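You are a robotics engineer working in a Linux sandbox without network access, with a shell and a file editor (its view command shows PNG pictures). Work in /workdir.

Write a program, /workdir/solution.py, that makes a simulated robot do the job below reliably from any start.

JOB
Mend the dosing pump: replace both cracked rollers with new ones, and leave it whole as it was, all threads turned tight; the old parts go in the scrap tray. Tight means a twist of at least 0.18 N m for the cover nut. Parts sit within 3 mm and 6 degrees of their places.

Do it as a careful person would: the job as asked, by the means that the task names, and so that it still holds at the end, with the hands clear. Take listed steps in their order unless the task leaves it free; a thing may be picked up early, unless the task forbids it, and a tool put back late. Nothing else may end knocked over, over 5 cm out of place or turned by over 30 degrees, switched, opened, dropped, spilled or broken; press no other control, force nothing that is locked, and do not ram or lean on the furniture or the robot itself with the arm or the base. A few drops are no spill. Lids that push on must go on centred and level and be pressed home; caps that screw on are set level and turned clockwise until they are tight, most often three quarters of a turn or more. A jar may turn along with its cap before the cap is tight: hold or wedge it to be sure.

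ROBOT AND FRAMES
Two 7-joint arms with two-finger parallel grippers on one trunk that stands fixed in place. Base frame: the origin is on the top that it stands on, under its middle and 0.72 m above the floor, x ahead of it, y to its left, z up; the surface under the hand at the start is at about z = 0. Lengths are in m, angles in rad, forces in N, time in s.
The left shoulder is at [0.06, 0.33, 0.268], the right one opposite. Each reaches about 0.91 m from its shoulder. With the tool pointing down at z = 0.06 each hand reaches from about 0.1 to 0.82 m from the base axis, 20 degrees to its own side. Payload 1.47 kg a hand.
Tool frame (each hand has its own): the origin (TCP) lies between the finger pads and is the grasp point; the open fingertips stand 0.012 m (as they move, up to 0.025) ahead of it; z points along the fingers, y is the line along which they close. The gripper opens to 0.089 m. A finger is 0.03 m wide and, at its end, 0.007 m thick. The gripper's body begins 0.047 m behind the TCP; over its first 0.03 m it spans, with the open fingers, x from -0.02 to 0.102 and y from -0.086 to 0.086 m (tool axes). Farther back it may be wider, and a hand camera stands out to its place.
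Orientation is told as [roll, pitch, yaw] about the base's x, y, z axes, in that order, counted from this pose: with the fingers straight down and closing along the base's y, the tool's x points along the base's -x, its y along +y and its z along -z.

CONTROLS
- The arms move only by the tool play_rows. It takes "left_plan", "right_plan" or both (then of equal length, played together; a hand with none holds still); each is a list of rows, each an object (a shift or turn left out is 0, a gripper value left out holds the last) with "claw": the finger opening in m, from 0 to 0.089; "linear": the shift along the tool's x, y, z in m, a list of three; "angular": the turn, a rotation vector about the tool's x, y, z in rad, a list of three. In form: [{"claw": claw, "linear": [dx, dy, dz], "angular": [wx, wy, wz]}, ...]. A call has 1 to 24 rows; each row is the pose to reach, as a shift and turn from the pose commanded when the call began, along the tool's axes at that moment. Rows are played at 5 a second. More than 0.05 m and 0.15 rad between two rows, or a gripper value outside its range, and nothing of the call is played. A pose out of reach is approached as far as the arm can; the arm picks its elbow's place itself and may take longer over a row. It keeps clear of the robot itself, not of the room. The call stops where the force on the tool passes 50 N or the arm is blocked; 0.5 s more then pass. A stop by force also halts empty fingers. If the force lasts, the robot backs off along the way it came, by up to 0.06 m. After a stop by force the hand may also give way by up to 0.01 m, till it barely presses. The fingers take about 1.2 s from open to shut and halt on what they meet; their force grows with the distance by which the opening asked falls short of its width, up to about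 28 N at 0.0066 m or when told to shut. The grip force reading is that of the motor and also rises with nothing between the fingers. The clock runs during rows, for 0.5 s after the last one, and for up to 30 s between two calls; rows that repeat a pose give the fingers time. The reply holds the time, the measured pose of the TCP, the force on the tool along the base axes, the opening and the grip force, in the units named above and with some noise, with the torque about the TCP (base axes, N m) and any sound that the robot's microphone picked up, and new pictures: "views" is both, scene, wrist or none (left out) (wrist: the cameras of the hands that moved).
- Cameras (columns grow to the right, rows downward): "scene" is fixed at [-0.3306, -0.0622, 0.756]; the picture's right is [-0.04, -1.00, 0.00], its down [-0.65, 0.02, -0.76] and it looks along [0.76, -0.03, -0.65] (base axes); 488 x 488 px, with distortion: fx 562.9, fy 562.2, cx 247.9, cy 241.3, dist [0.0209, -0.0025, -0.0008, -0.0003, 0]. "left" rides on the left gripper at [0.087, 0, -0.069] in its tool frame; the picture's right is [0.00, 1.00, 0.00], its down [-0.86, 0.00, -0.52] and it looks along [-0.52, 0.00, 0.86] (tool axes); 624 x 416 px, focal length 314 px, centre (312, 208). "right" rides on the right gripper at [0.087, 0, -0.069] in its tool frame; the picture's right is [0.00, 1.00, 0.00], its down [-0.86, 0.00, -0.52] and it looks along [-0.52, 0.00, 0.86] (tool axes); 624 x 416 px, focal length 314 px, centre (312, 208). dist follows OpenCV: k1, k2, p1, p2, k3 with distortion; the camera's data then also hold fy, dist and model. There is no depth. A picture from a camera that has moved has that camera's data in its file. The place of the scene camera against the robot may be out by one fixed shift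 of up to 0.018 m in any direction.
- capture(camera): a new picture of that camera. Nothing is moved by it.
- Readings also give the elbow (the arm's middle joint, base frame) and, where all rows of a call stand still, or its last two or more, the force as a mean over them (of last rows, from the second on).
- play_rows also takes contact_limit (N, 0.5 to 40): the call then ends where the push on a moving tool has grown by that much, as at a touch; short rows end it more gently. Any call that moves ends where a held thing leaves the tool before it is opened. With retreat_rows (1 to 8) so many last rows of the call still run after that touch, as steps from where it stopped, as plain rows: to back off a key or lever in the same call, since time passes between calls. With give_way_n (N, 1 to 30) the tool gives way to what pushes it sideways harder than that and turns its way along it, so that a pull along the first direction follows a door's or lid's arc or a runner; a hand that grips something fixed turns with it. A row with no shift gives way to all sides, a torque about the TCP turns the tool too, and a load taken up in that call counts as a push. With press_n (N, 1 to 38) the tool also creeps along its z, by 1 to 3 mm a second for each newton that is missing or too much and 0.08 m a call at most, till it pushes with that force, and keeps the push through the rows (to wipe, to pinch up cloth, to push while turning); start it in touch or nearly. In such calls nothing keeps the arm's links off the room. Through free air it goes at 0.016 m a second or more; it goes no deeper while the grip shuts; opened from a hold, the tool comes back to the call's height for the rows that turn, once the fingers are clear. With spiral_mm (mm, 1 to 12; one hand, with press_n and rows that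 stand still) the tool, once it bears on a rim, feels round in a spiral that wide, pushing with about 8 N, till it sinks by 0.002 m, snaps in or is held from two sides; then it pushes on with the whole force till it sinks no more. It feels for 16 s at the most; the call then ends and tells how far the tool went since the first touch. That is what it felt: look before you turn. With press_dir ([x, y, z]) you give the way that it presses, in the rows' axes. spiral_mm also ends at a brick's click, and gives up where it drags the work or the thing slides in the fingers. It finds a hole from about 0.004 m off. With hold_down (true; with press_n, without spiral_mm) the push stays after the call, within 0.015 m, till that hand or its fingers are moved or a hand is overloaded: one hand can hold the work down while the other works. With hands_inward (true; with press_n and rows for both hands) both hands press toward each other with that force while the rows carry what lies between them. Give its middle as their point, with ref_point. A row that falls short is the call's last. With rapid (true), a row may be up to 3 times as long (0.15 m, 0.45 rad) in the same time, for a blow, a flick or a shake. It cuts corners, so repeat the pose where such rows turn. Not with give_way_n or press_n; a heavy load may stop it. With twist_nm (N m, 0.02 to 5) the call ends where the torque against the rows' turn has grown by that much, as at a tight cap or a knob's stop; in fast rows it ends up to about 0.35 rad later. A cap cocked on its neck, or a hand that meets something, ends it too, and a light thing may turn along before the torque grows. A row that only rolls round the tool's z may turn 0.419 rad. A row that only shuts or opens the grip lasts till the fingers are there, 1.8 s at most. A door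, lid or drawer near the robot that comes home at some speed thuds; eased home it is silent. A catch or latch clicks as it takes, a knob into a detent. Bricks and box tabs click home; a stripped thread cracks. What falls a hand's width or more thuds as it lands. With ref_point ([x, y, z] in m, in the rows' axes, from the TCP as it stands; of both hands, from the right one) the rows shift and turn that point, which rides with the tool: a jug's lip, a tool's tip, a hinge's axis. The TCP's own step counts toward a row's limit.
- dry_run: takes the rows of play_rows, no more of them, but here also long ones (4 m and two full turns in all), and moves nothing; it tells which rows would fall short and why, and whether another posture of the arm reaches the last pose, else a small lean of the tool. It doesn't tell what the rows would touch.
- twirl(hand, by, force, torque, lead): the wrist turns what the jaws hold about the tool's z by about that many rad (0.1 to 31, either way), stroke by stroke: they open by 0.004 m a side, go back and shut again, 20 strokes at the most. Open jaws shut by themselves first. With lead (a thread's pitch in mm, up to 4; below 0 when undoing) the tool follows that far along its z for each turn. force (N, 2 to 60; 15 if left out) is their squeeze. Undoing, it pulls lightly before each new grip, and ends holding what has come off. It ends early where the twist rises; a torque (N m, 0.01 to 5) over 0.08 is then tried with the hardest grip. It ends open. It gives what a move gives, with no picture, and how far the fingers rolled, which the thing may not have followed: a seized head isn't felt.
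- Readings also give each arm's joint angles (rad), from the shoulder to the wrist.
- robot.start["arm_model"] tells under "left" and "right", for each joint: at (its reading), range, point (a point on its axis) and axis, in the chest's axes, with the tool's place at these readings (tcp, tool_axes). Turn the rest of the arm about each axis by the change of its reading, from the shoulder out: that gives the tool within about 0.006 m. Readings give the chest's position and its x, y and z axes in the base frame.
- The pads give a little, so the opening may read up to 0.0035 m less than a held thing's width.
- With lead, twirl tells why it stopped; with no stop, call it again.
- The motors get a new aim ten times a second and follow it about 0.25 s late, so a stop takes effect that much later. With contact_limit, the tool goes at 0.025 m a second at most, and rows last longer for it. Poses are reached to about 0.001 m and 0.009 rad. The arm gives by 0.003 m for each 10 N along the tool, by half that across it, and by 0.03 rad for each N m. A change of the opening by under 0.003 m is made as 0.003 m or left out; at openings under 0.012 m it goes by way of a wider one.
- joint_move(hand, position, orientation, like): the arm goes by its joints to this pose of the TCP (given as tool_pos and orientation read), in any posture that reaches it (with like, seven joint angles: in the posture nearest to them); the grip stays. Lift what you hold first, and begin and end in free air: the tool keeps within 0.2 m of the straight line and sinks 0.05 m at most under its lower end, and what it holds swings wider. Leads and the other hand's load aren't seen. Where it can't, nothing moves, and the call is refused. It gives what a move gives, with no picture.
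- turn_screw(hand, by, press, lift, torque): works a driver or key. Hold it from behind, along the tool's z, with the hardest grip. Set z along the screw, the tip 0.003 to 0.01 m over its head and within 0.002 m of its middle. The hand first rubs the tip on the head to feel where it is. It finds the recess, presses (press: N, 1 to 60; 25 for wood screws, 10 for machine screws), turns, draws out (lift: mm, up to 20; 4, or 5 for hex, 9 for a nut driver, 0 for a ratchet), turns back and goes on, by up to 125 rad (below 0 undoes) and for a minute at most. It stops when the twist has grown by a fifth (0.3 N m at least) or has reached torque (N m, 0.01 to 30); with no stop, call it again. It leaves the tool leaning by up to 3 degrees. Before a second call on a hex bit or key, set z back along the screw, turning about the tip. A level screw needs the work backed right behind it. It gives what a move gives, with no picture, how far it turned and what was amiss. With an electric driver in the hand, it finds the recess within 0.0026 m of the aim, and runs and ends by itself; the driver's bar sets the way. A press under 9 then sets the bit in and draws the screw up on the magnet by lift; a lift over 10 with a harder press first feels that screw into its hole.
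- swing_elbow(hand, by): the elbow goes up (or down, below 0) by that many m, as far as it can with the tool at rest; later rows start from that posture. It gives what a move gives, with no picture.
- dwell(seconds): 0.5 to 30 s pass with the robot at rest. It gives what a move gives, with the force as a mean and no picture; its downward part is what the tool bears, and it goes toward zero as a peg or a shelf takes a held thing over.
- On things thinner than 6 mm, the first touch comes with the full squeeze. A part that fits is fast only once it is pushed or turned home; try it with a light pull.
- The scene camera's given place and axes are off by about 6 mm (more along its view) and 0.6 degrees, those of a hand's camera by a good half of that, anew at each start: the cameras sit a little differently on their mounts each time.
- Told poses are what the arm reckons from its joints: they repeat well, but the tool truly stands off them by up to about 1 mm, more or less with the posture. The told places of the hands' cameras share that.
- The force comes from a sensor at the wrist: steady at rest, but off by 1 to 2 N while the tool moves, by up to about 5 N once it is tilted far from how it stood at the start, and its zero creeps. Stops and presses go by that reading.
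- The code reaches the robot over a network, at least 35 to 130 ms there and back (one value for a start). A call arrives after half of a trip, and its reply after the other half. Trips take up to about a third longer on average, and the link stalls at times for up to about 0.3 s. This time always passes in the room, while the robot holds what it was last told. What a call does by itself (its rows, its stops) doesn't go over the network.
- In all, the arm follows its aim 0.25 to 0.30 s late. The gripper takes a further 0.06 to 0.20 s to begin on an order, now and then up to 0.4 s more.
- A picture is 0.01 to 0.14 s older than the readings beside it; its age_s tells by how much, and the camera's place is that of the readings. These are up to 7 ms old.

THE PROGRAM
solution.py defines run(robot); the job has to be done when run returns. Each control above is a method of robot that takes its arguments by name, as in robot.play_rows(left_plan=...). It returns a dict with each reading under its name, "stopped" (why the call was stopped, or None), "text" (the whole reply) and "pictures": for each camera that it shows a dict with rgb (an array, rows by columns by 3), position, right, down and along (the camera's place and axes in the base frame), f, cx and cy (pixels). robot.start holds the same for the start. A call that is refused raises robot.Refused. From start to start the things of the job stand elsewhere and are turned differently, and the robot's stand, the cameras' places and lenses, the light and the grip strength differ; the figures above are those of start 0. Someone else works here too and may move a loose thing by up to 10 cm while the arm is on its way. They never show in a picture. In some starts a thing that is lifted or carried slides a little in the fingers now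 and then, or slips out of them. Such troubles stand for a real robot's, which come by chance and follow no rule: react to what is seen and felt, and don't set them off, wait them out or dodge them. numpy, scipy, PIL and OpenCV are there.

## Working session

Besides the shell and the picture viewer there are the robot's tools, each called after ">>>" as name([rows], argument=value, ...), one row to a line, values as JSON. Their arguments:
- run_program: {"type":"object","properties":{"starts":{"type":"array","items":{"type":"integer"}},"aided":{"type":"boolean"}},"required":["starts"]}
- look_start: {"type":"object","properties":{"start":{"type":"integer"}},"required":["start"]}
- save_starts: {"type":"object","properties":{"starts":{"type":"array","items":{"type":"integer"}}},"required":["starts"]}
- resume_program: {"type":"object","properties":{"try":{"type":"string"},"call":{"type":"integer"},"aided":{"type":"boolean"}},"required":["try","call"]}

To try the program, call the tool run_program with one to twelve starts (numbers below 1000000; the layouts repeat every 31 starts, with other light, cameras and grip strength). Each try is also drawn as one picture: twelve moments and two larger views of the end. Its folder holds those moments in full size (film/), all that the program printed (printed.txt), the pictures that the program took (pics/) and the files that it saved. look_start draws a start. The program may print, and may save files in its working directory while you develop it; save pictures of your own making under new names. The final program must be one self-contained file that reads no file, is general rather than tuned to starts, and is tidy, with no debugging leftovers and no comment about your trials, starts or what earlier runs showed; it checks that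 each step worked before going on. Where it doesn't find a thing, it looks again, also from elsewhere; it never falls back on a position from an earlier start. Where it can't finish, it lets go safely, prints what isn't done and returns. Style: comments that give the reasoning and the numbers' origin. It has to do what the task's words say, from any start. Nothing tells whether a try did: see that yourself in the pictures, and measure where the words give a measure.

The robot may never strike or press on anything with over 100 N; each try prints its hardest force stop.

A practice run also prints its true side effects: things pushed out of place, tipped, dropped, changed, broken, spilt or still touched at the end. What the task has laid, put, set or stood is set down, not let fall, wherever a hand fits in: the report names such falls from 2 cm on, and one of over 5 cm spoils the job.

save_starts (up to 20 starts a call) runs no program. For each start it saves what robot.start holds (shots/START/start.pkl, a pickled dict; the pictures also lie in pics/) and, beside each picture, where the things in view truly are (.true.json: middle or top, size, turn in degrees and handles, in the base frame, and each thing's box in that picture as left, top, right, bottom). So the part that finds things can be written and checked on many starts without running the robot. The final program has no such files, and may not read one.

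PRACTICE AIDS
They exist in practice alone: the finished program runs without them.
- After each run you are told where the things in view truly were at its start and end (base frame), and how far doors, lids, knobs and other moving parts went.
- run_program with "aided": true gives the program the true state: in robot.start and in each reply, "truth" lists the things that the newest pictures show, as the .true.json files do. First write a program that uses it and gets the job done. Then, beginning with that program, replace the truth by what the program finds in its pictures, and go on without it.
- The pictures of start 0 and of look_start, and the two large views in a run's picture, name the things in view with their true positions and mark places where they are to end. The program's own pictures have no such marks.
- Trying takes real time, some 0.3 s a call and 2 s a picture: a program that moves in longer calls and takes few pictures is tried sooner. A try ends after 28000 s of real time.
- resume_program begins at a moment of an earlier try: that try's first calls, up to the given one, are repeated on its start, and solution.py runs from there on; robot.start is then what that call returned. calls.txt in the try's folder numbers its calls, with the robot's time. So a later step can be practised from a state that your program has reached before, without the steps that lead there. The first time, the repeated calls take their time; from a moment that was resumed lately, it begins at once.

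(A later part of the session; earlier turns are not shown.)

```bash
cd /workdir; cat dev/head.py dev/motion.py dev/vision.py
```

```text
"""Mends the dosing pump: strips it, scraps the two cracked rollers, fits new ones and builds it up again.

One hand does the work and the other keeps out of its way. Places come from the working hand's camera,
whose mount is measured on the pump itself; sizes are those of the pump's parts and of the gripper.
Lengths are in m and in the base frame unless said otherwise.
"""
import re
from contextlib import suppress
from itertools import islice, product
from typing import NamedTuple

import cv2
import numpy as np
from scipy.optimize import least_squares
from scipy.spatial.transform import Rotation as Rot


# ---------------------------------------------------------------- the arms

WRIST_END = 2.8  # the last joint goes to 3.05 rad either way


class Failure(Exception):
    """A step that did not work and that its caller may try again or give up."""


class NoWay(Failure):
    """The arm cannot get to any of the poses asked."""


def wrap(a):
    return (a + np.pi) % (2 * np.pi) - np.pi


def unit(angle):
    return np.array([np.cos(angle), np.sin(angle)])


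def at(xy, z):
    return np.array([xy[0], xy[1], z], float)


UPRIGHT = np.diag([-1.0, 1.0, -1.0])  # the tool's axes at zero roll, pitch and yaw


class Pose(NamedTuple):
    """A place of the TCP with an orientation as the robot tells it."""

    place: np.ndarray
    yaw: float
    pitch: float = 0.0
    roll: float = 0.0

    @classmethod
    def of(cls, place, axes):
        m = axes @ UPRIGHT
        return cls(place, np.arctan2(m[1, 0], m[0, 0]), np.arcsin(np.clip(-m[2, 0], -1, 1)), np.arctan2(m[2, 1], m[2, 2]))

    @property
    def axes(self):
        """The tool's axes, as columns."""
        return Rot.from_euler("xyz", [self.roll, self.pitch, self.yaw]).as_matrix() @ UPRIGHT

    def moved_to(self, place):
        return self._replace(place=place)

    def at_height(self, z):
        return self.moved_to(at(self.place, z))

    def backed(self, distance):
        return self.moved_to(self.place - distance * self.axes[:, 2])


class Arm:
    """One arm, moved by absolute poses."""

    def __init__(self, robot, side):
        self.robot, self.side = robot, side
        self.sign = 1 if side == "left" else -1
        self.shoulder = np.array(robot.start["arm_model"][side]["point"][0][:2], float)
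        self.reply = robot.start
        self.gains, self.mount = None, np.zeros(6)  # of its camera: white balance and the error of its told pose
        self.heard = ""
        self.unreached = []  # poses that it has fallen short of, whatever a dry run had said
        self.forget_aim()

    def read(self, name):
        return np.array(self.reply[self.side + "_" + name], float)

    @property
    def pose(self):
        return Pose(self.read("tool_pos"), *self.read("orientation")[::-1])

    @property
    def aimed(self):
        """The commanded pose, from which rows count."""
        return Pose.of(self.aim, self.aim_axes)

    @property
    def width(self):
        return float(self.read("grip_width"))

    @property
    def joints(self):
        return self.read("joint angles")

    @property
    def wrist(self):
        """The last joint's angle, mirrored for the right arm; it grows with the yaw."""
        return self.sign * float(self.joints[6])

    @property
    def flipped(self):
        """Whether the shoulder or the wrist is half round from its usual posture, which no rows undo."""
        joints = self.joints
        return abs(joints[2]) > 2 or (abs(joints[4]) > 1.6 and joints[5] < 0)

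    def forget_aim(self):
        """No reply tells the commanded pose; after a stop it is the measured one."""
        self.aim, self.aim_axes, self.samples = self.pose.place, self.pose.axes, 1

    def bearing(self, p):
        return np.arctan2(p[1] - self.shoulder[1], p[0] - self.shoulder[0])

    def wrist_for(self, pose):
        """The last joint's angle (mirrored for the right arm) in this pose, with the elbow up."""
        return wrap(pose.yaw - self.bearing(pose.place) - np.pi)

    def with_wrist(self, place, wrist):
        """The upright pose at a place that has the last joint at this angle."""
        return Pose(place, wrap(self.bearing(place) + np.pi + wrist))

    def within_reach(self, pose, spare=0.0):
        """The pose, drawn toward the shoulder if the arm would have to be stretched for it.

        By the arm's model, upper arm and forearm span 0.65 m from a height of 0.268 m,
        and the wrist lies 0.25 m behind the TCP and 0.076 m to the shoulder's side of it.
        """
        wrist = pose.backed(0.25).place
        most = 0.076 + np.sqrt(max(0.635 ** 2 - (wrist[2] - 0.268) ** 2, 0))
        excess = max(np.linalg.norm(wrist[:2] - self.shoulder) - most + spare, 0)
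        return pose.moved_to(pose.place - at(unit(self.bearing(pose.place)) * excess, 0))

    def mend_posture(self, drift=0.7):
        """Over many moves the elbow drifts sideways and down; up, it is clear of the room and the wrist keeps its range."""
        with suppress(self.robot.Refused):  # the posture then stays, and each move is tried dry before it is made
            # The elbow is stretched at 0.4 rad, and beyond that it bends the wrong way. Flipping back needs free air.
            if self.joints[3] < 0.45 or (self.flipped and (self.aim[2] > 0.28 or not drift)):
                self.repose(self.within_reach(Pose(at(self.aim, 0.43), 0.0), 0.03).place)
            elif abs(self.joints[2]) > drift and self.joints[5] > 0.2:  # a swing would flip a wrist that is straight
                self.reply = self.robot.swing_elbow(hand=self.side, by=0.15)
                self.forget_aim()

    def repose(self, place, flipped=False):
        """Goes to a place by the joints, elbow up and wrist in mid-range.

        With the first and third joints half round (flipped), the hand is the same but the shoulder bulges the other way.
        """
        bearing = float(self.bearing(place))
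        like = [min(bearing + np.pi, 3.0), 0.3, -3.0] if flipped else [bearing, 0.0, 0.0]
        self.reply = self.robot.joint_move(hand=self.side, position=place.tolist(), like=like + [1.7, 0.0, 1.7, 0.0],
                                           orientation=[0.0, 0.0, wrap(bearing + np.pi)])
        self.forget_aim()

    def rows_to(self, poses):
        """Rows for these poses; turns of more than half a round stay continuous."""
        rows, before = [], np.zeros(3)
        for pose in poses:
            turn = Rot.from_matrix(self.aim_axes.T @ pose.axes).as_rotvec()
            size = np.linalg.norm(turn)
            if size > 1e-6:
                turn = min((turn * (1 + k * 2 * np.pi / size) for k in (0, -1, 1)),
                           key=lambda t: np.linalg.norm(t - before))
            before = turn
            rows.append({"linear": (self.aim_axes.T @ (pose.place - self.aim)).tolist(), "angular": turn.tolist()})
        return rows

    def path(self, stops, step, turn_step):
        """Poses along straight lines through the stops. The hand turns the way round that the last joint allows."""
        here, angles = self.aim, np.array(self.aimed[1:])
        wrist = self.wrist + wrap(self.wrist_for(self.aimed) - self.wrist)
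        poses = []
        for stop in stops:
            change = self.wrist_for(stop) - wrist
            if abs(wrap(change)) < 0.3:  # near the joint's end a small turn must not become a whole round
                change = wrap(change)
            yaw = angles[0] + change + wrap(self.bearing(stop.place) - self.bearing(here))
            shift, turn = stop.place - here, np.array([yaw, stop.pitch, stop.roll]) - angles
            angle = np.hypot(abs(turn[0]) + abs(turn[2]), turn[1])  # at a large pitch, yaw and roll add up
            count = int(max(1, np.ceil(np.linalg.norm(shift) / step), np.ceil(angle / turn_step)))
            poses += [Pose(here + shift * k / count, *(angles + turn * k / count)) for k in range(1, count + 1)]
            here, angles, wrist = stop.place, angles + turn, wrist + change
        return poses

    def short_rows(self, rows):
        """The numbers (from 1) of the rows that the arm could not follow; nothing moves."""
        try:
            text = self.robot.dry_run(**{self.side + "_plan": rows})["text"]
        except self.robot.Refused:
            return [1]
        listed = re.search(r"fall short: rows? ([^(]*)", text)
        return [int(n) for n in re.findall(r"\d+", listed.group(1))] if listed else []

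    def trial(self, stops):
        """Whether the arm could follow these stops from where it is, and whether it would get to the last."""
        for step in (0.05, 0.1, 0.2, 0.5):  # as finely as the 24 rows of a call allow
            poses = self.path(stops, step, 5 * step)
            if len(poses) <= 24:
                break
        short = self.short_rows(self.rows_to(poses))
        return not short, len(poses) not in short

    def setbacks(self, pose):
        """How often the arm has fallen short over or under this pose; with the same turn of the hand it counts twice."""
        return sum(1 + (abs(wrap(pose.yaw - other.yaw)) < 0.3) for other in self.unreached
                   if np.linalg.norm((pose.place - other.place)[:2]) < 0.012)

    def send(self, rows, **options):
        self.reply = self.robot.play_rows(**{self.side + "_plan": rows}, **options)
        self.heard += " ".join(re.findall(r"heard:.*", self.reply["text"]))
        return self.reply["stopped"]

    def play(self, poses, **options):
        """One call. Returns why it stopped, or None."""
        self.send(self.rows_to(poses), **options)
        short = "out of reach" in self.reply["text"]
        if self.reply["stopped"] or short or "press_n" in options:
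            self.forget_aim()
        else:
            # Each pose is missed by a new 0.4 mm or so: the mean miss is the error of our own aim.
            self.aim, self.aim_axes = poses[-1].place, poses[-1].axes
            self.samples = min(self.samples + 1, 5)
            self.aim = self.aim + (self.pose.place - self.aim) / self.samples
            miss = Rot.from_matrix(self.pose.axes @ self.aim_axes.T).as_rotvec()
            self.aim_axes = Rot.from_rotvec(miss / self.samples).as_matrix() @ self.aim_axes
        if short:
            self.unreached.append(poses[-1])
            raise NoWay("the %s arm cannot get to %s" % (self.side, np.round(poses[-1].place, 3)))
        return self.reply["stopped"]

    def follow(self, stops, step=0.035, **options):
        poses = self.path(stops, step, 0.14)
        for k in range(0, len(poses), 24):
            stopped = self.play(poses[k:k + 24], **options)
            if stopped:
                return stopped
        return None

    def grip(self, width):
        """Sets the opening with the hand at rest."""
        self.send([{"claw": float(np.clip(width, 0, 0.089))}])
        return self.width

    def press(self, force, rows, **options):
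        """Pushes along the fingers with that force for so many rows."""
        self.send([{}] * rows, press_n=force, **options)
        self.forget_aim()

    @staticmethod
    def roll_rows(angle, lead, step):
        angles = np.linspace(0, angle, max(1, int(np.ceil(abs(angle) / step))) + 1)[1:].tolist()
        return [{"angular": [0, 0, a], "linear": [0, 0, lead * a / (2 * np.pi)]} for a in angles]

    def roll(self, angle, lead=0.0, **options):
        """Turns clockwise about the fingers' axis and follows a thread of that lead. Returns the angle made."""
        rows, wrist = self.roll_rows(angle, lead, 0.41), self.wrist
        if self.send(rows, **options) or "out of reach" in self.reply["text"]:
            self.forget_aim()
            return wrist - self.wrist
        self.aim = self.aim + self.aim_axes @ rows[-1]["linear"]
        self.aim_axes = self.aim_axes @ Rot.from_rotvec(rows[-1]["angular"]).as_matrix()
        return angle

    def free_roll(self, way):
        """How far the hand could roll from here, clockwise for way 1, before the wrist ends or the robot is in the way."""
        angle = way * max(WRIST_END + way * self.wrist, 0.01)
        rows = self.roll_rows(angle, 0.0, 0.25)
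        short = self.short_rows(rows)
        return angle * max(min(short) - 2, 0) / len(rows) if short else angle


# ---------------------------------------------------------------- pictures

def turned(yaw):
    c, s = np.cos(yaw), np.sin(yaw)
    return np.array([[c, -s, 0], [s, c, 0], [0, 0, 1.0]])


def circle(radius, z, n=36):
    a = np.arange(n) * 2 * np.pi / n
    return np.column_stack([radius * np.cos(a), radius * np.sin(a), np.full(n, z)])


def cylinder(radius, height, bevel=0.001):
    """Rim points of an upright cylinder whose top centre is the origin."""
    return np.vstack([circle(radius - bevel, 0), circle(radius, -bevel), circle(radius, -height)])


def block(half_x, half_y, height, bevel=0.001):
    """Corner points of a block whose top centre is the origin."""
    signs = [(1, 1), (1, -1), (-1, -1), (-1, 1)]
    layers = [(bevel, bevel, 0.0)] + [(a, b, z) for z in (-bevel, -height) for a, b in ((bevel, 0), (0, bevel))]
    return np.array([[sx * (half_x - a), sy * (half_y - b), z] for a, b, z in layers for sx, sy in signs])


def skin(sections, count=6, rounding=0.0):
    """Rings of points, 7 mm apart, round a body whose cross-sections are (z, x from, x to, y from, y to)."""
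    sections = np.array(sorted(sections), float)
    levels = np.union1d(np.arange(sections[0, 0], sections[-1, 0], 0.007).round(4), sections[:, 0])
    x0, x1, y0, y1 = (np.interp(levels, sections[:, 0], sections[:, k])[:, None] for k in range(1, 5))
    ring = np.array([(a, b) for a in np.linspace(-1, 1, count) for b in np.linspace(-1, 1, count) if 1 in (abs(a), abs(b))])
    a, b = (ring * (1 - rounding + rounding / np.linalg.norm(ring, axis=1, keepdims=True)) + 1).T / 2
    return np.dstack([x0 + a * (x1 - x0), y0 + b * (y1 - y0), levels[:, None] + 0 * a])


def disc(radius):
    return cv2.getStructuringElement(cv2.MORPH_ELLIPSE, (2 * radius + 1,) * 2)


def blurred(image, sigma):
    return cv2.GaussianBlur(image, (0, 0), sigma)


def ring_values(image, radius):
    """For each pixel the image's twelve values on a ring round it, least first."""
    return np.sort([np.roll(image, tuple(np.round(p[:2]).astype(int)), (0, 1)) for p in circle(radius, 0, 12)], axis=0)


def peaks(image, least):
    """The pixels (column, row) of an image's peaks, highest first."""
    found = (image > least) & (image == cv2.dilate(image, np.ones((15, 15), np.uint8)))
    return np.argwhere(found)[np.argsort(-image[found]), ::-1]


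# Edges are sought in differences of channels: blur moves no edge in these.
TINTS = {"dark": (-1 / 3, -1 / 3, -1 / 3), "white": (1 / 3, 1 / 3, 1 / 3), "red": (1, -0.5, -0.5),
         "green": (-0.25, 1, -0.25), "blue": (-0.5, -0.5, 1), "brown": (0, 1, -1)}


def weights(tint):
    """The channels' weights for how much of a colour a pixel has or, for "not green" and the like, lacks."""
    return np.array(TINTS[tint.split()[-1]]) * (-1 if tint.startswith("not ") else 1)


def white_balance(picture):
    """Channel gains that take the cast out: what is bright here (bench, card, robot) is grey or white."""
    rgb = np.asarray(picture["rgb"], np.float32)[::4, ::4, :3].reshape(-1, 3)
    rgb = rgb[rgb.max(1) < 250] + 1
    bright = rgb[rgb.min(1) > np.percentile(rgb.min(1), 55)]
    return (1 / np.median(bright / bright.mean(1, keepdims=True), axis=0)).astype(np.float32)


class View:
    """A picture of the hand's camera. `mount` (shift and turn, camera axes) corrects the told camera pose."""

    def __init__(self, picture, gains, mount, fingers=()):
        self.rgb = np.asarray(picture["rgb"], np.float32)[..., :3] * gains
        self.soft, self.light = blurred(self.rgb, 0.7), self.rgb.mean(2)
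        self.told_place = np.array(picture["position"], float)
        self.told_axes = Rot.from_matrix(np.column_stack([picture[k] for k in ("right", "down", "along")])).as_matrix()
        self.focal = float(picture["f"])
        self.centre = np.array([picture["cx"], picture["cy"]], float)
        self.set_mount(mount)
        self.open = ~self.covered(fingers, 4)

    def set_mount(self, mount):
        self.place = self.told_place + self.told_axes @ mount[:3]
        self.axes = self.told_axes @ Rot.from_rotvec(mount[3:]).as_matrix()

    def project(self, points):
        local = (np.asarray(points, float) - self.place) @ self.axes
        return local[..., :2] / np.maximum(local[..., 2:], 0.01) * self.focal + self.centre

    def on_plane(self, pixel, z):
        """Where the rays through these pixels meet the level plane at height z."""
        flat = (np.asarray(pixel, float) - self.centre) / self.focal
        ray = np.concatenate([flat, np.ones_like(flat[..., :1])], -1) @ self.axes.T
        return self.place + ray * (z - self.place[2]) / np.minimum(ray[..., 2:], -1e-3)

    def inside(self, pixel, border=2):
        rows, columns = self.rgb.shape[:2]
        return ((pixel >= border) & (pixel <= np.array([columns, rows]) - 1 - border)).all(-1)

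    def covered(self, bodies, margin):
        """The mask of the pixels that these convex bodies (arrays of points) cover."""
        mask = np.zeros(self.rgb.shape[:2], np.uint8)
        for points in bodies:
            hull = cv2.convexHull(self.project(points).round().astype(np.int32))
            cv2.fillConvexPoly(mask, hull, 1)
            cv2.polylines(mask, [hull], True, 1, 2 * margin + 1)
        return mask > 0

    def sample(self, image, pixel):
        """The image's values at pixels given as an array of (rows, columns, 2); 0 outside of it."""
        return cv2.remap(np.asarray(image, np.float32), np.clip(pixel, -1e4, 1e4).astype(np.float32), None, cv2.INTER_LINEAR)

    def at_points(self, image, points):
        return self.sample(image, self.project(np.reshape(points, (1, -1, 3))))[0]

    def in_sight(self, point):
        """Whether a point lies in the picture and not behind a finger."""
        return self.at_points(self.open, point)[0] > 0.5

    def background(self, image):
        """The median of a channel over a quarter of the picture's width round each pixel, without the fingers."""
        filled = np.clip(np.where(self.open, image, np.median(image[self.open])), 0, 255).astype(np.uint8)
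        small = cv2.resize(filled, None, fx=0.125, fy=0.125, interpolation=cv2.INTER_AREA)
        return cv2.resize(cv2.medianBlur(small, 21), image.shape[::-1]).astype(np.float32)

    def mask(self, colour):
        """The pixels of a colour, by ratios of channels, so that the exposure does not matter.

        Blue to green is 2 on the handle and 1.2 on the mat; red to green is 3.4 on cap and tray
        and 1.6 on an old roller; a nut has half the blue of the mat or bench round it.
        """
        r, g, b = np.moveaxis(blurred(self.rgb, 0.8) + 3, -1, 0)
        if colour in ("dark", "black"):
            grey = np.maximum(np.abs(b - r), np.abs(g - r)) < 0.15 * b + 6
            return grey & (b < (0.8 if colour == "dark" else 0.5) * self.background(b))
        return {"blue": (b > 1.6 * g) & (b > 2.2 * r),
                "red": (r > 2 * g) & (r > 2 * b),
                "green": (g > 1.5 * r) & (g > 1.25 * b),
                "brown": (r > 1.25 * g) & (r < 2.4 * g) & (g > 1.2 * b),
                "mat": (b > 1.22 * r) & (b < 2.2 * r) & (b > 1.08 * g) & (g > r),
                "white": (b < 1.2 * r) & (r < 1.2 * b) & (g < 1.15 * r) & (r < 1.15 * g)}[colour]

    def bare_bench(self):
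        """The pixels of the bare mat, those that look like the bare top, and those that surely are: they border on the mat.

        Shadows change by under 3 % a pixel, edges by more. A white card is half again as bright as the top.
        """
        light = blurred(self.light, 1.3) + 10
        smooth = self.open & (cv2.dilate(np.hypot(*np.gradient(np.log(light))), disc(1)) < 0.03)
        mat = cv2.morphologyEx((self.mask("mat") & smooth).astype(np.uint8), cv2.MORPH_OPEN, disc(3)) > 0
        grey = self.mask("white") & smooth & (light < 255)
        border = grey & (cv2.dilate(mat.astype(np.uint8), disc(14)) > 0)
        if not border.any():
            return mat, grey, border
        grey &= light < 1.25 * np.median(light[border])
        labels = cv2.connectedComponents(grey.astype(np.uint8), connectivity=4)[1]
        touch = np.bincount(labels[border & grey], minlength=labels.max() + 1)
        return mat, grey, grey & (touch[labels] > 30)

    def blobs(self, mask, least):
        """Pixel lists (column, row) of the mask's connected patches, largest first."""
        _, labels, stats, _ = cv2.connectedComponentsWithStats((mask & self.open).astype(np.uint8))
        order = [k for k in 1 + np.argsort(-stats[1:, 4]) if stats[k, 4] >= least]
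        return [np.argwhere(labels == k)[:, ::-1].astype(float) for k in order[:25]]


OUTLINE_POINTS = 80


def outline_edges(view, shape, place, axes, tint, reach):
    """Looks for the edge of a convex shape up to `reach` pixels from where it should be; with no tint, for any change.

    Returns the outline's points (in the shape's frame), the pixels found for them, the outward
    normals, and how many of the outline's points were in sight.
    """
    pixel = view.project(place + shape @ axes.T)
    hull = cv2.convexHull(pixel.astype(np.float32), returnPoints=False)[:, 0]
    corners = pixel[hull]
    sides = np.roll(corners, -1, 0) - corners
    lengths = np.linalg.norm(sides, axis=1) + 1e-9
    ends = np.cumsum(lengths)
    along = (np.arange(OUTLINE_POINTS) + 0.5) * ends[-1] / OUTLINE_POINTS
    side = np.searchsorted(ends, along)
    share = ((along - ends[side] + lengths[side]) / lengths[side])[:, None]
    points = shape[hull[side]] * (1 - share) + shape[np.roll(hull, -1)[side]] * share
    normals = sides[side][:, ::-1] * [1, -1] / lengths[side, None]
    start = view.project(place + points @ axes.T)
    normals *= np.sign(((start - corners.mean(0)) * normals).sum(1))[:, None]
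    steps = np.arange(-reach - 1.5, reach + 1.51, 0.5)
    profile = view.sample(view.soft, start[:, None] + steps[None, :, None] * normals[:, None])
    fall = profile[:, :-4] - profile[:, 4:]
    fall = fall @ weights(tint) if tint else np.linalg.norm(fall, axis=2) / np.sqrt(3)
    steps = steps[2:-2]
    # Of two edges on a line the nearer one wins unless the other is far stronger.
    best = np.clip(np.argmax(fall * np.exp(-0.5 * (steps / reach) ** 2), axis=1), 1, len(steps) - 2)
    a, b, c = (fall[np.arange(len(best)), best + k] for k in (-1, 0, 1))
    offset = steps[best] + 0.5 * np.clip(0.5 * (a - c) / np.minimum(a - 2 * b + c, -1e-3), -1, 1)
    in_sight = view.inside(start, reach + 2) & (view.sample(view.open, start[None])[0] > 0.5)
    good = in_sight & (b > max(4.0, 0.2 * np.percentile(b, 70)))
    return points[good], (start + offset[:, None] * normals)[good], normals[good], in_sight.sum()


def edge_misses(view, edges, place, axes):
    points, pixel, normals, _ = edges
    return ((view.project(place + points @ axes.T) - pixel) * normals).sum(1)
```

>>> run_program(starts=[338,339,340,341,342,343,344,345,346,347,348,349], aided=true)

```text
start 338: the program ran to its end; ended at 701 s after 412 calls; force stops 0; side effects: none; picture: runs/050_start338/film.png
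truly, at the start (base frame, m): pump tube middle [0.26, -0.15, 0.063], turned -90.0 degrees; roller middle [0.204, -0.023, 0.015], turned -42.0 degrees; roller middle [0.246, 0.004, 0.015], turned -95.0 degrees; rotor bar middle [0.272, -0.15, 0.082], turned -90.0 degrees; pump cover middle [0.262, -0.15, 0.088], turned -90.0 degrees; rotor cap middle [0.272, -0.15, 0.094], turned -90.0 degrees; cover nut middle [0.262, -0.088, 0.118], turned -90.0 degrees; cover nut middle [0.262, -0.212, 0.118], turned -90.0 degrees; cracked roller middle [0.272, -0.171, 0.065], turned -90.0 degrees; scrap top [0.255, 0.24, 0.007], turned -90.0 degrees; leaflet middle [0.603, 0.01, 0.133], turned -83.0 degrees; scrap screen middle [0.348, -0.442, 0.017], turned 1.0 degrees
truly, at the end (base frame, m): pump tube middle [0.26, -0.15, 0.063], turned -90.0 degrees; roller middle [0.272, -0.13, 0.065], turned -20.0 degrees; roller middle [0.272, -0.171, 0.065], turned -93.0 degrees; rotor bar middle [0.272, -0.15, 0.082], turned -90.0 degrees; pump cover middle [0.262, -0.15, 0.088], turned -90.0 degrees; rotor cap middle [0.272, -0.15, 0.094], turned 128.0 degrees; cover nut middle [0.262, -0.088, 0.118], turned -179.0 degrees; cover nut middle [0.262, -0.212, 0.118], turned 88.0 degrees; cracked roller middle [0.278, 0.244, 0.019], turned -30.0 degrees; cracked roller middle [0.279, 0.213, 0.019], turned -89.0 degrees; scrap top [0.255, 0.24, 0.007], turned -90.0 degrees; scrap screen middle [0.348, -0.442, 0.017], turned 1.0 degrees; scrap screen middle [0.35, -0.603, 0.017], turned -1.0 degrees; rinse arm middle [0.257, -0.565, 0.014], turned -90.0 degrees; wash arm middle [0.193, -0.56, 0.016], turned -90.0 degrees
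The pump is mended.
calls 412 dry 48 robot 701 s wall 506 s elbow (0.4501, 'left', 346)

start 339: the program ran to its end; ended at 1180 s after 743 calls; force stops 0; side effects: none; picture: runs/050_start339/film.png
truly, at the start (base frame, m): pump tube middle [0.16, -0.15, 0.063], turned -90.0 degrees; roller middle [0.057, -0.056, 0.012], turned -180.0 degrees; roller middle [0.011, 0.109, 0.012], turned -95.0 degrees; rotor bar middle [0.172, -0.15, 0.082], turned -90.0 degrees; pump cover middle [0.162, -0.15, 0.088], turned -90.0 degrees; cover nut middle [0.162, -0.088, 0.118], turned -90.0 degrees; cover nut middle [0.162, -0.212, 0.118], turned -90.0 degrees; cracked roller middle [0.172, -0.129, 0.065], turned -90.0 degrees; leaflet middle [0.49, 0.017, 0.133], turned -97.0 degrees; scrap screen middle [0.248, -0.442, 0.017], turned 1.0 degrees; scrap screen middle [0.25, -0.603, 0.017], turned -1.0 degrees; rinse arm middle [0.157, -0.565, 0.014], turned -90.0 degrees; wash arm middle [0.093, -0.56, 0.016], turned -90.0 degrees; leaflet middle [0.459, -0.87, 0.133], turned -90.0 degrees
truly, at the end (base frame, m): pump tube middle [0.16, -0.15, 0.063], turned -90.0 degrees; roller middle [0.172, -0.17, 0.065], turned -145.0 degrees; rotor bar middle [0.172, -0.15, 0.082], turned -90.0 degrees; pump cover middle [0.162, -0.15, 0.088], turned -90.0 degrees; rotor cap middle [0.172, -0.15, 0.094], turned 168.0 degrees; cover nut middle [0.162, -0.088, 0.118], turned -122.0 degrees; cover nut middle [0.162, -0.212, 0.118], turned -105.0 degrees; scrap screen middle [0.248, -0.442, 0.017], turned 1.0 degrees; scrap screen middle [0.25, -0.603, 0.017], turned -1.0 degrees
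Trying again: the rotor cap slipped out of the fingers
Trying again: something is in the way of the fingers at the new roller
Trying again: the new roller slipped out of the fingers
Trying again: the rotor bar has slid in the fingers
The pump is mended.
calls 743 dry 178 robot 1180 s wall 867 s elbow (0.3192, 'left', 219)

start 340: the program ran to its end; ended at 671 s after 390 calls; force stops 0; side effects: none; picture: runs/050_start340/film.png
truly, at the start (base frame, m): pump tube middle [0.21, -0.2, 0.063], turned -90.0 degrees; roller middle [0.33, -0.123, 0.015], turned -36.0 degrees; roller middle [0.205, 0.024, 0.015], turned 162.0 degrees; rotor bar middle [0.222, -0.2, 0.082], turned -90.0 degrees; pump cover middle [0.212, -0.2, 0.088], turned -90.0 degrees; rotor cap middle [0.222, -0.2, 0.094], turned -90.0 degrees; cover nut middle [0.212, -0.138, 0.118], turned -90.0 degrees; cover nut middle [0.212, -0.262, 0.118], turned -90.0 degrees; cracked roller middle [0.222, -0.179, 0.065], turned -90.0 degrees; cracked roller middle [0.222, -0.221, 0.065], turned -90.0 degrees; leaflet middle [0.559, -0.079, 0.133], turned -91.0 degrees; scrap screen middle [0.298, -0.492, 0.017], turned 1.0 degrees; scrap screen middle [0.3, -0.653, 0.017], turned -1.0 degrees
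truly, at the end (base frame, m): pump tube middle [0.21, -0.2, 0.063], turned -90.0 degrees; roller middle [0.222, -0.221, 0.065], turned -105.0 degrees; roller middle [0.222, -0.18, 0.065], turned 73.0 degrees; rotor bar middle [0.222, -0.2, 0.082], turned -90.0 degrees; pump cover middle [0.212, -0.2, 0.088], turned -90.0 degrees; rotor cap middle [0.222, -0.2, 0.094], turned -90.0 degrees; cover nut middle [0.212, -0.138, 0.118], turned 98.0 degrees; cover nut middle [0.212, -0.262, 0.118], turned 77.0 degrees; cracked roller middle [0.148, 0.116, 0.019], turned -60.0 degrees; cracked roller middle [0.112, 0.128, 0.019], turned -29.0 degrees; scrap top [0.131, 0.142, 0.007], turned -55.0 degrees; scrap screen middle [0.298, -0.492, 0.017], turned 1.0 degrees; scrap screen middle [0.3, -0.653, 0.017], turned -1.0 degrees; rinse arm middle [0.207, -0.615, 0.014], turned -90.0 degrees; leaflet middle [0.559, -0.079, 0.133], turned -91.0 degrees
The pump is mended.
calls 390 dry 44 robot 671 s wall 478 s elbow (0.4419, 'left', 373)

start 341: the program ran to its end; ended at 721 s after 398 calls; force stops 0; side effects: none; picture: runs/050_start341/film.png
truly, at the start (base frame, m): pump tube middle [0.361, -0.205, 0.063], turned -45.0 degrees; roller middle [0.182, -0.208, 0.012], turned -163.0 degrees; roller middle [0.219, -0.136, 0.015], turned -68.0 degrees; rotor bar middle [0.369, -0.197, 0.082], turned -45.0 degrees; pump cover middle [0.362, -0.204, 0.088], turned -45.0 degrees; rotor cap middle [0.369, -0.197, 0.094], turned -45.0 degrees; cover nut middle [0.318, -0.16, 0.118], turned -45.0 degrees; cover nut middle [0.406, -0.248, 0.118], turned -45.0 degrees; cracked roller middle [0.355, -0.182, 0.065], turned -45.0 degrees; cracked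 roller middle [0.384, -0.211, 0.065], turned -45.0 degrees; scrap top [0.245, -0.001, 0.007], turned 23.0 degrees; leaflet middle [0.49, 0.145, 0.133], turned -53.0 degrees; scrap tray middle [0.245, -0.001, 0.018], turned 23.0 degrees; wash arm middle [0.603, -0.542, 0.016], turned -45.0 degrees; rinse arm middle [0.652, -0.501, 0.014], turned -45.0 degrees; scrap screen middle [0.629, -0.349, 0.017], turned 46.0 degrees
truly, at the end (base frame, m): pump tube middle [0.361, -0.205, 0.063], turned -45.0 degrees; roller middle [0.383, -0.211, 0.065], turned -157.0 degrees; roller middle [0.354, -0.182, 0.065], turned -54.0 degrees; rotor bar middle [0.369, -0.197, 0.082], turned -45.0 degrees; pump cover middle [0.363, -0.204, 0.088], turned -45.0 degrees; rotor cap middle [0.369, -0.197, 0.094], turned -45.0 degrees; cover nut middle [0.318, -0.16, 0.118], turned 61.0 degrees; cover nut middle [0.406, -0.248, 0.118], turned 146.0 degrees; cracked roller middle [0.246, -0.002, 0.019], turned -61.0 degrees; scrap top [0.245, -0.001, 0.007], turned 23.0 degrees; scrap screen middle [0.629, -0.349, 0.017], turned 46.0 degrees; scrap tray middle [0.245, -0.001, 0.018], turned 23.0 degrees; leaflet middle [0.49, 0.145, 0.133], turned -53.0 degrees
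The pump is mended.
calls 398 dry 45 robot 721 s wall 508 s elbow (0.412, 'left', 230)

start 342: the program ran to its end; ended at 721 s after 499 calls; force stops 0; side effects: none; picture: runs/050_start342/film.png
truly, at the start (base frame, m): pump tube middle [0.16, -0.1, 0.063], turned -90.0 degrees; roller middle [0.003, -0.145, 0.012], turned -178.0 degrees; roller middle [0.285, -0.092, 0.015], turned 172.0 degrees; rotor bar middle [0.172, -0.1, 0.082], turned -90.0 degrees; pump cover middle [0.162, -0.1, 0.088], turned -90.0 degrees; rotor cap middle [0.172, -0.1, 0.094], turned -90.0 degrees; cover nut middle [0.162, -0.038, 0.118], turned -90.0 degrees; cover nut middle [0.162, -0.162, 0.118], turned -90.0 degrees; cracked roller middle [0.172, -0.079, 0.065], turned -90.0 degrees; cracked roller middle [0.172, -0.121, 0.065], turned -90.0 degrees; scrap top [0.087, 0.162, 0.007], turned -54.0 degrees; leaflet middle [0.502, 0.056, 0.133], turned -94.0 degrees; scrap screen middle [0.248, -0.392, 0.017], turned 1.0 degrees; scrap screen middle [0.25, -0.553, 0.017], turned -1.0 degrees
truly, at the end (base frame, m): pump tube middle [0.16, -0.1, 0.063], turned -90.0 degrees; roller middle [0.172, -0.121, 0.065], turned -168.0 degrees; roller middle [0.172, -0.08, 0.065], turned 111.0 degrees; rotor bar middle [0.172, -0.099, 0.082], turned -90.0 degrees; pump cover middle [0.162, -0.101, 0.088], turned -90.0 degrees; rotor cap middle [0.172, -0.1, 0.094], turned -110.0 degrees; cover nut middle [0.162, -0.038, 0.118], turned -16.0 degrees; cover nut middle [0.162, -0.162, 0.118], turned 51.0 degrees; cracked roller middle [0.086, 0.124, 0.019], turned -60.0 degrees; cracked roller middle [0.123, 0.151, 0.019], turned -60.0 degrees; scrap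 top [0.087, 0.162, 0.007], turned -54.0 degrees; scrap screen middle [0.248, -0.392, 0.017], turned 1.0 degrees; scrap screen middle [0.25, -0.553, 0.017], turned -1.0 degrees; leaflet middle [0.459, -0.82, 0.133], turned -90.0 degrees; scrap tray middle [0.087, 0.162, 0.018], turned -54.0 degrees
Trying again: the left arm cannot get to [0.05  0.136 0.028]
Trying again: the left arm cannot get to [0.087 0.163 0.079]
The pump is mended.
calls 499 dry 132 robot 720 s wall 528 s elbow (0.3666, 'left', 273)

start 343: the program ran to its end; ended at 673 s after 390 calls; force stops 0; side effects: none; picture: runs/050_start343/film.png
truly, at the start (base frame, m): pump tube middle [0.26, -0.15, 0.063], turned -90.0 degrees; roller middle [0.179, -0.009, 0.015], turned 63.0 degrees; roller middle [0.24, 0.106, 0.015], turned -109.0 degrees; rotor bar middle [0.272, -0.15, 0.082], turned -90.0 degrees; pump cover middle [0.262, -0.15, 0.088], turned -90.0 degrees; rotor cap middle [0.272, -0.15, 0.094], turned -90.0 degrees; cover nut middle [0.262, -0.088, 0.118], turned -90.0 degrees; cover nut middle [0.262, -0.212, 0.118], turned -90.0 degrees; cracked roller middle [0.272, -0.171, 0.065], turned -90.0 degrees; scrap top [0.255, 0.24, 0.007], turned -90.0 degrees; leaflet middle [0.553, -0.011, 0.133], turned -87.0 degrees; scrap screen middle [0.348, -0.442, 0.017], turned 1.0 degrees; scrap tray middle [0.255, 0.24, 0.018], turned -90.0 degrees
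truly, at the end (base frame, m): pump tube middle [0.261, -0.15, 0.063], turned -90.0 degrees; roller middle [0.272, -0.129, 0.065], turned -59.0 degrees; roller middle [0.272, -0.17, 0.065], turned 169.0 degrees; rotor bar middle [0.272, -0.15, 0.082], turned -90.0 degrees; pump cover middle [0.262, -0.15, 0.088], turned -90.0 degrees; rotor cap middle [0.272, -0.15, 0.094], turned -90.0 degrees; cover nut middle [0.262, -0.088, 0.118], turned -173.0 degrees; cover nut middle [0.262, -0.212, 0.118], turned 3.0 degrees; cracked roller middle [0.278, 0.24, 0.019], turned -30.0 degrees; cracked roller middle [0.277, 0.21, 0.019], turned -90.0 degrees; scrap top [0.255, 0.24, 0.007], turned -90.0 degrees; scrap screen middle [0.348, -0.442, 0.017], turned 1.0 degrees; leaflet middle [0.553, -0.011, 0.133], turned -87.0 degrees; scrap screen middle [0.35, -0.603, 0.017], turned -1.0 degrees; rinse arm middle [0.257, -0.565, 0.014], turned -90.0 degrees; wash arm middle [0.193, -0.56, 0.016], turned -90.0 degrees
The pump is mended.
calls 390 dry 44 robot 673 s wall 464 s elbow (0.4509, 'left', 322)

start 344: the program ran to its end; ended at 711 s after 402 calls; force stops 0; side effects: none; picture: runs/050_start344/film.png
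truly, at the start (base frame, m): pump tube middle [0.361, -0.205, 0.063], turned -45.0 degrees; roller middle [0.29, -0.052, 0.015], turned -97.0 degrees; roller middle [0.25, -0.173, 0.015], turned -2.0 degrees; rotor bar middle [0.369, -0.197, 0.082], turned -45.0 degrees; pump cover middle [0.362, -0.204, 0.088], turned -45.0 degrees; rotor cap middle [0.369, -0.197, 0.094], turned -45.0 degrees; cover nut middle [0.318, -0.16, 0.118], turned -45.0 degrees; cover nut middle [0.406, -0.247, 0.118], turned -45.0 degrees; cracked roller middle [0.355, -0.182, 0.065], turned -45.0 degrees; cracked roller middle [0.384, -0.211, 0.065], turned -45.0 degrees; scrap top [0.192, -0.004, 0.007], turned -35.0 degrees; leaflet middle [0.461, 0.093, 0.133], turned -43.0 degrees; scrap screen middle [0.629, -0.349, 0.017], turned 46.0 degrees; scrap tray middle [0.192, -0.004, 0.018], turned -35.0 degrees; wash arm middle [0.603, -0.542, 0.016], turned -45.0 degrees; rinse arm middle [0.652, -0.501, 0.014], turned -45.0 degrees
truly, at the end (base frame, m): pump tube middle [0.361, -0.205, 0.063], turned -45.0 degrees; roller middle [0.383, -0.211, 0.065], turned -91.0 degrees; roller middle [0.355, -0.182, 0.065], turned -2.0 degrees; rotor bar middle [0.369, -0.197, 0.082], turned -45.0 degrees; pump cover middle [0.362, -0.203, 0.088], turned -45.0 degrees; rotor cap middle [0.369, -0.197, 0.094], turned -36.0 degrees; cover nut middle [0.318, -0.16, 0.118], turned 67.0 degrees; cover nut middle [0.406, -0.247, 0.118], turned 35.0 degrees; cracked roller middle [0.19, -0.005, 0.019], turned -60.0 degrees; cracked roller middle [0.214, -0.022, 0.019], turned -30.0 degrees; scrap top [0.192, -0.004, 0.007], turned -36.0 degrees; leaflet middle [0.461, 0.093, 0.133], turned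 -43.0 degrees; scrap screen middle [0.629, -0.349, 0.017], turned 46.0 degrees; scrap tray middle [0.192, -0.004, 0.018], turned -36.0 degrees
The pump is mended.
calls 402 dry 48 robot 711 s wall 492 s elbow (0.4089, 'left', 389)

start 345: the program ran to its end; ended at 695 s after 407 calls; force stops 0; side effects: none; picture: runs/050_start345/film.png
truly, at the start (base frame, m): pump tube middle [0.26, -0.15, 0.063], turned -90.0 degrees; roller middle [0.268, -0.286, 0.014], turned -110.0 degrees; roller middle [0.08, -0.035, 0.012], turned 158.0 degrees; rotor bar middle [0.272, -0.15, 0.082], turned -90.0 degrees; pump cover middle [0.262, -0.15, 0.088], turned -90.0 degrees; rotor cap middle [0.272, -0.15, 0.094], turned -90.0 degrees; cover nut middle [0.262, -0.088, 0.118], turned -90.0 degrees; cover nut middle [0.262, -0.212, 0.118], turned -90.0 degrees; cracked roller middle [0.272, -0.129, 0.065], turned -90.0 degrees; cracked roller middle [0.272, -0.171, 0.065], turned -90.0 degrees; scrap top [0.255, 0.24, 0.007], turned -90.0 degrees; scrap screen middle [0.348, -0.442, 0.017], turned 1.0 degrees; leaflet middle [0.588, -0.045, 0.133], turned -101.0 degrees; scrap screen middle [0.35, -0.603, 0.017], turned -1.0 degrees; scrap tray middle [0.255, 0.24, 0.018], turned -90.0 degrees
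truly, at the end (base frame, m): pump tube middle [0.26, -0.15, 0.063], turned -90.0 degrees; roller middle [0.272, -0.17, 0.065], turned -147.0 degrees; roller middle [0.272, -0.129, 0.065], turned -166.0 degrees; rotor bar middle [0.272, -0.15, 0.082], turned -89.0 degrees; pump cover middle [0.262, -0.149, 0.088], turned -90.0 degrees; rotor cap middle [0.272, -0.15, 0.094], turned -91.0 degrees; cover nut middle [0.262, -0.088, 0.118], turned 180.0 degrees; cover nut middle [0.262, -0.212, 0.118], turned 126.0 degrees; cracked roller middle [0.28, 0.247, 0.019], turned -30.0 degrees; cracked roller middle [0.28, 0.216, 0.019], turned -90.0 degrees; scrap top [0.255, 0.24, 0.007], turned -90.0 degrees; scrap screen middle [0.348, -0.442, 0.017], turned 1.0 degrees; scrap screen middle [0.35, -0.603, 0.017], turned -1.0 degrees; leaflet middle [0.588, -0.045, 0.133], turned -101.0 degrees; rinse arm middle [0.257, -0.565, 0.014], turned -90.0 degrees; wash arm middle [0.193, -0.56, 0.016], turned -90.0 degrees
The pump is mended.
calls 407 dry 48 robot 695 s wall 484 s elbow (0.38, 'left', 185)

start 346: the program ran to its end; ended at 790 s after 451 calls; force stops 0; side effects: none; picture: runs/050_start346/film.png
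truly, at the start (base frame, m): pump tube middle [0.361, -0.276, 0.063], turned -45.0 degrees; roller middle [0.287, -0.137, 0.015], turned -172.0 degrees; roller middle [0.251, -0.206, 0.015], turned 178.0 degrees; rotor bar middle [0.369, -0.267, 0.082], turned -45.0 degrees; pump cover middle [0.362, -0.274, 0.088], turned -45.0 degrees; rotor cap middle [0.369, -0.267, 0.094], turned -45.0 degrees; cover nut middle [0.318, -0.231, 0.118], turned -45.0 degrees; cover nut middle [0.406, -0.318, 0.118], turned -45.0 degrees; cracked roller middle [0.355, -0.253, 0.065], turned -45.0 degrees; cracked roller middle [0.384, -0.282, 0.065], turned -45.0 degrees; scrap top [0.116, -0.163, 0.007], turned 16.0 degrees; leaflet middle [0.464, 0.0, 0.133], turned -47.0 degrees; wash arm middle [0.603, -0.613, 0.016], turned -45.0 degrees; scrap screen middle [0.629, -0.42, 0.017], turned 46.0 degrees; rinse arm middle [0.652, -0.571, 0.014], turned -45.0 degrees
truly, at the end (base frame, m): pump tube middle [0.361, -0.276, 0.063], turned -45.0 degrees; roller middle [0.384, -0.282, 0.065], turned 104.0 degrees; roller middle [0.354, -0.253, 0.065], turned -177.0 degrees; rotor bar middle [0.369, -0.267, 0.082], turned -45.0 degrees; pump cover middle [0.363, -0.274, 0.088], turned -45.0 degrees; rotor cap middle [0.369, -0.267, 0.094], turned -36.0 degrees; cover nut middle [0.318, -0.231, 0.118], turned 22.0 degrees; cover nut middle [0.406, -0.318, 0.118], turned 107.0 degrees; cracked roller middle [0.138, -0.133, 0.019], turned 30.0 degrees; cracked roller middle [0.102, -0.119, 0.019], turned -60.0 degrees; scrap top [0.116, -0.163, 0.007], turned 16.0 degrees; scrap screen middle [0.629, -0.42, 0.017], turned 46.0 degrees; leaflet middle [0.464, 0.0, 0.133], turned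 -47.0 degrees; scrap tray middle [0.116, -0.163, 0.018], turned 16.0 degrees
The pump is mended.
calls 451 dry 54 robot 790 s wall 554 s elbow (0.413, 'right', 186)

start 347: the program ran to its end; ended at 783 s after 441 calls; force stops 0; side effects: none; picture: runs/050_start347/film.png
truly, at the start (base frame, m): pump tube middle [0.361, -0.205, 0.063], turned -45.0 degrees; roller middle [0.151, -0.277, 0.012], turned -162.0 degrees; roller middle [0.184, -0.182, 0.012], turned 174.0 degrees; rotor bar middle [0.369, -0.197, 0.082], turned -45.0 degrees; pump cover middle [0.362, -0.204, 0.088], turned -45.0 degrees; rotor cap middle [0.369, -0.197, 0.094], turned -45.0 degrees; cover nut middle [0.318, -0.16, 0.118], turned -45.0 degrees; cover nut middle [0.406, -0.247, 0.118], turned -45.0 degrees; cracked roller middle [0.355, -0.182, 0.065], turned -45.0 degrees; cracked roller middle [0.384, -0.211, 0.065], turned -45.0 degrees; scrap top [0.256, -0.001, 0.007], turned 21.0 degrees; leaflet middle [0.499, 0.115, 0.133], turned -36.0 degrees; scrap screen middle [0.629, -0.349, 0.017], turned 46.0 degrees; rinse arm middle [0.652, -0.501, 0.014], turned -45.0 degrees; scrap tray middle [0.256, -0.001, 0.018], turned 21.0 degrees; wash arm middle [0.603, -0.542, 0.016], turned -45.0 degrees
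truly, at the end (base frame, m): pump tube middle [0.361, -0.205, 0.063], turned -45.0 degrees; roller middle [0.384, -0.211, 0.065], turned 175.0 degrees; roller middle [0.355, -0.182, 0.065], turned -118.0 degrees; rotor bar middle [0.369, -0.197, 0.082], turned -45.0 degrees; pump cover middle [0.362, -0.203, 0.088], turned -45.0 degrees; rotor cap middle [0.369, -0.197, 0.094], turned 75.0 degrees; cover nut middle [0.318, -0.16, 0.118], turned -161.0 degrees; cover nut middle [0.406, -0.247, 0.118], turned 86.0 degrees; cracked roller middle [0.255, -0.001, 0.019], turned -60.0 degrees; cracked roller middle [0.228, -0.012, 0.019], turned -150.0 degrees; scrap top [0.256, -0.001, 0.007], turned 21.0 degrees; scrap tray middle [0.256, -0.001, 0.018], turned 21.0 degrees; scrap screen middle [0.629, -0.349, 0.017], turned 46.0 degrees; leaflet middle [0.499, 0.115, 0.133], turned -36.0 degrees
Trying again: the nut slipped out of the fingers
The pump is mended.
calls 441 dry 56 robot 783 s wall 560 s elbow (0.415, 'left', 118)

start 348: the program ran to its end; ended at 741 s after 419 calls; force stops 0; side effects: none; picture: runs/050_start348/film.png
truly, at the start (base frame, m): pump tube middle [0.26, -0.15, 0.063], turned -90.0 degrees; roller middle [0.14, -0.252, 0.012], turned -29.0 degrees; roller middle [0.12, -0.066, 0.012], turned 179.0 degrees; rotor bar middle [0.272, -0.15, 0.082], turned -90.0 degrees; pump cover middle [0.262, -0.15, 0.088], turned -90.0 degrees; rotor cap middle [0.272, -0.15, 0.094], turned -90.0 degrees; cover nut middle [0.262, -0.088, 0.118], turned -90.0 degrees; cover nut middle [0.262, -0.212, 0.118], turned -90.0 degrees; scrap top [0.182, 0.193, 0.007], turned 14.0 degrees; scrap screen middle [0.348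, -0.442, 0.017], turned 1.0 degrees; leaflet middle [0.577, -0.049, 0.133], turned -82.0 degrees; scrap screen middle [0.35, -0.603, 0.017], turned -1.0 degrees; rinse arm middle [0.257, -0.565, 0.014], turned -90.0 degrees
truly, at the end (base frame, m): pump tube middle [0.26, -0.15, 0.063], turned -90.0 degrees; roller middle [0.272, -0.13, 0.065], turned -149.0 degrees; roller middle [0.272, -0.171, 0.065], turned 168.0 degrees; rotor bar middle [0.271, -0.15, 0.082], turned -90.0 degrees; pump cover middle [0.261, -0.15, 0.088], turned -90.0 degrees; rotor cap middle [0.272, -0.15, 0.094], turned 128.0 degrees; cover nut middle [0.262, -0.088, 0.118], turned 112.0 degrees; cover nut middle [0.262, -0.212, 0.118], turned 118.0 degrees; cracked roller middle [0.188, 0.17, 0.019], turned -59.0 degrees; cracked roller middle [0.193, 0.148, 0.019], turned -90.0 degrees; scrap top [0.182, 0.193, 0.007], turned 14.0 degrees; scrap screen middle [0.348, -0.442, 0.017], turned 1.0 degrees; leaflet middle [0.577, -0.049, 0.133], turned -82.0 degrees; scrap screen middle [0.35, -0.603, 0.017], turned -1.0 degrees; rinse arm middle [0.257, -0.565, 0.014], turned -90.0 degrees; wash arm middle [0.193, -0.56, 0.016], turned -90.0 degrees
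The pump is mended.
calls 419 dry 52 robot 741 s wall 529 s elbow (0.4191, 'left', 155)

start 349: the program ran to its end; ended at 585 s after 487 calls; force stops 2, the hardest at 50 N; side effects: none; picture: runs/050_start349/film.png
truly, at the start (base frame, m): pump tube middle [0.26, -0.15, 0.063], turned -90.0 degrees; roller middle [0.153, -0.254, 0.012], turned 38.0 degrees; roller middle [0.237, 0.023, 0.015], turned -152.0 degrees; rotor bar middle [0.272, -0.15, 0.082], turned -90.0 degrees; pump cover middle [0.262, -0.15, 0.088], turned -90.0 degrees; rotor cap middle [0.272, -0.15, 0.094], turned -90.0 degrees; cover nut middle [0.262, -0.088, 0.118], turned -90.0 degrees; cover nut middle [0.262, -0.212, 0.118], turned -90.0 degrees; cracked roller middle [0.272, -0.171, 0.065], turned -90.0 degrees; scrap top [0.255, 0.24, 0.007], turned -90.0 degrees; scrap screen middle [0.348, -0.442, 0.017], turned 1.0 degrees; leaflet middle [0.607, -0.031, 0.133], turned -88.0 degrees; scrap tray middle [0.255, 0.24, 0.018], turned -90.0 degrees; rinse arm middle [0.257, -0.565, 0.014], turned -90.0 degrees
truly, at the end (base frame, m): pump tube middle [0.26, -0.15, 0.063], turned -90.0 degrees; roller middle [0.272, -0.17, 0.065], turned -91.0 degrees; rotor bar middle [0.272, -0.15, 0.082], turned -90.0 degrees; pump cover middle [0.331, 0.07, 0.04], turned -75.0 degrees; rotor cap middle [0.191, -0.008, 0.012], turned -147.0 degrees; cover nut middle [0.19, 0.069, 0.012], turned -93.0 degrees; cover nut middle [0.39, -0.186, 0.012], turned 146.0 degrees; scrap tray middle [0.255, 0.24, 0.018], turned -90.0 degrees; leaflet middle [0.607, -0.031, 0.133], turned -88.0 degrees; scrap screen middle [0.348, -0.442, 0.017], turned 1.0 degrees
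The right arm could not be put quite out of the way.
Trying again: the right arm was stopped on its way
Trying again: the left arm was stopped on its way
Trying again: the left arm was stopped on its way
LEANT 476 the left wrist leant on something, up to 42 N
Stopped: the left arm was stopped on its way
Not done: fit rotor cap, fit cover, fit nut, fit nut
LEANT 477 the left wrist leant on something, up to 12 N
LEANT 487 the left wrist leant on something, up to 12 N
The hand could not be taken clear: the left arm was stopped on its way
calls 487 dry 218 robot 584 s wall 500 s elbow (0.334, 'right', 370)
```

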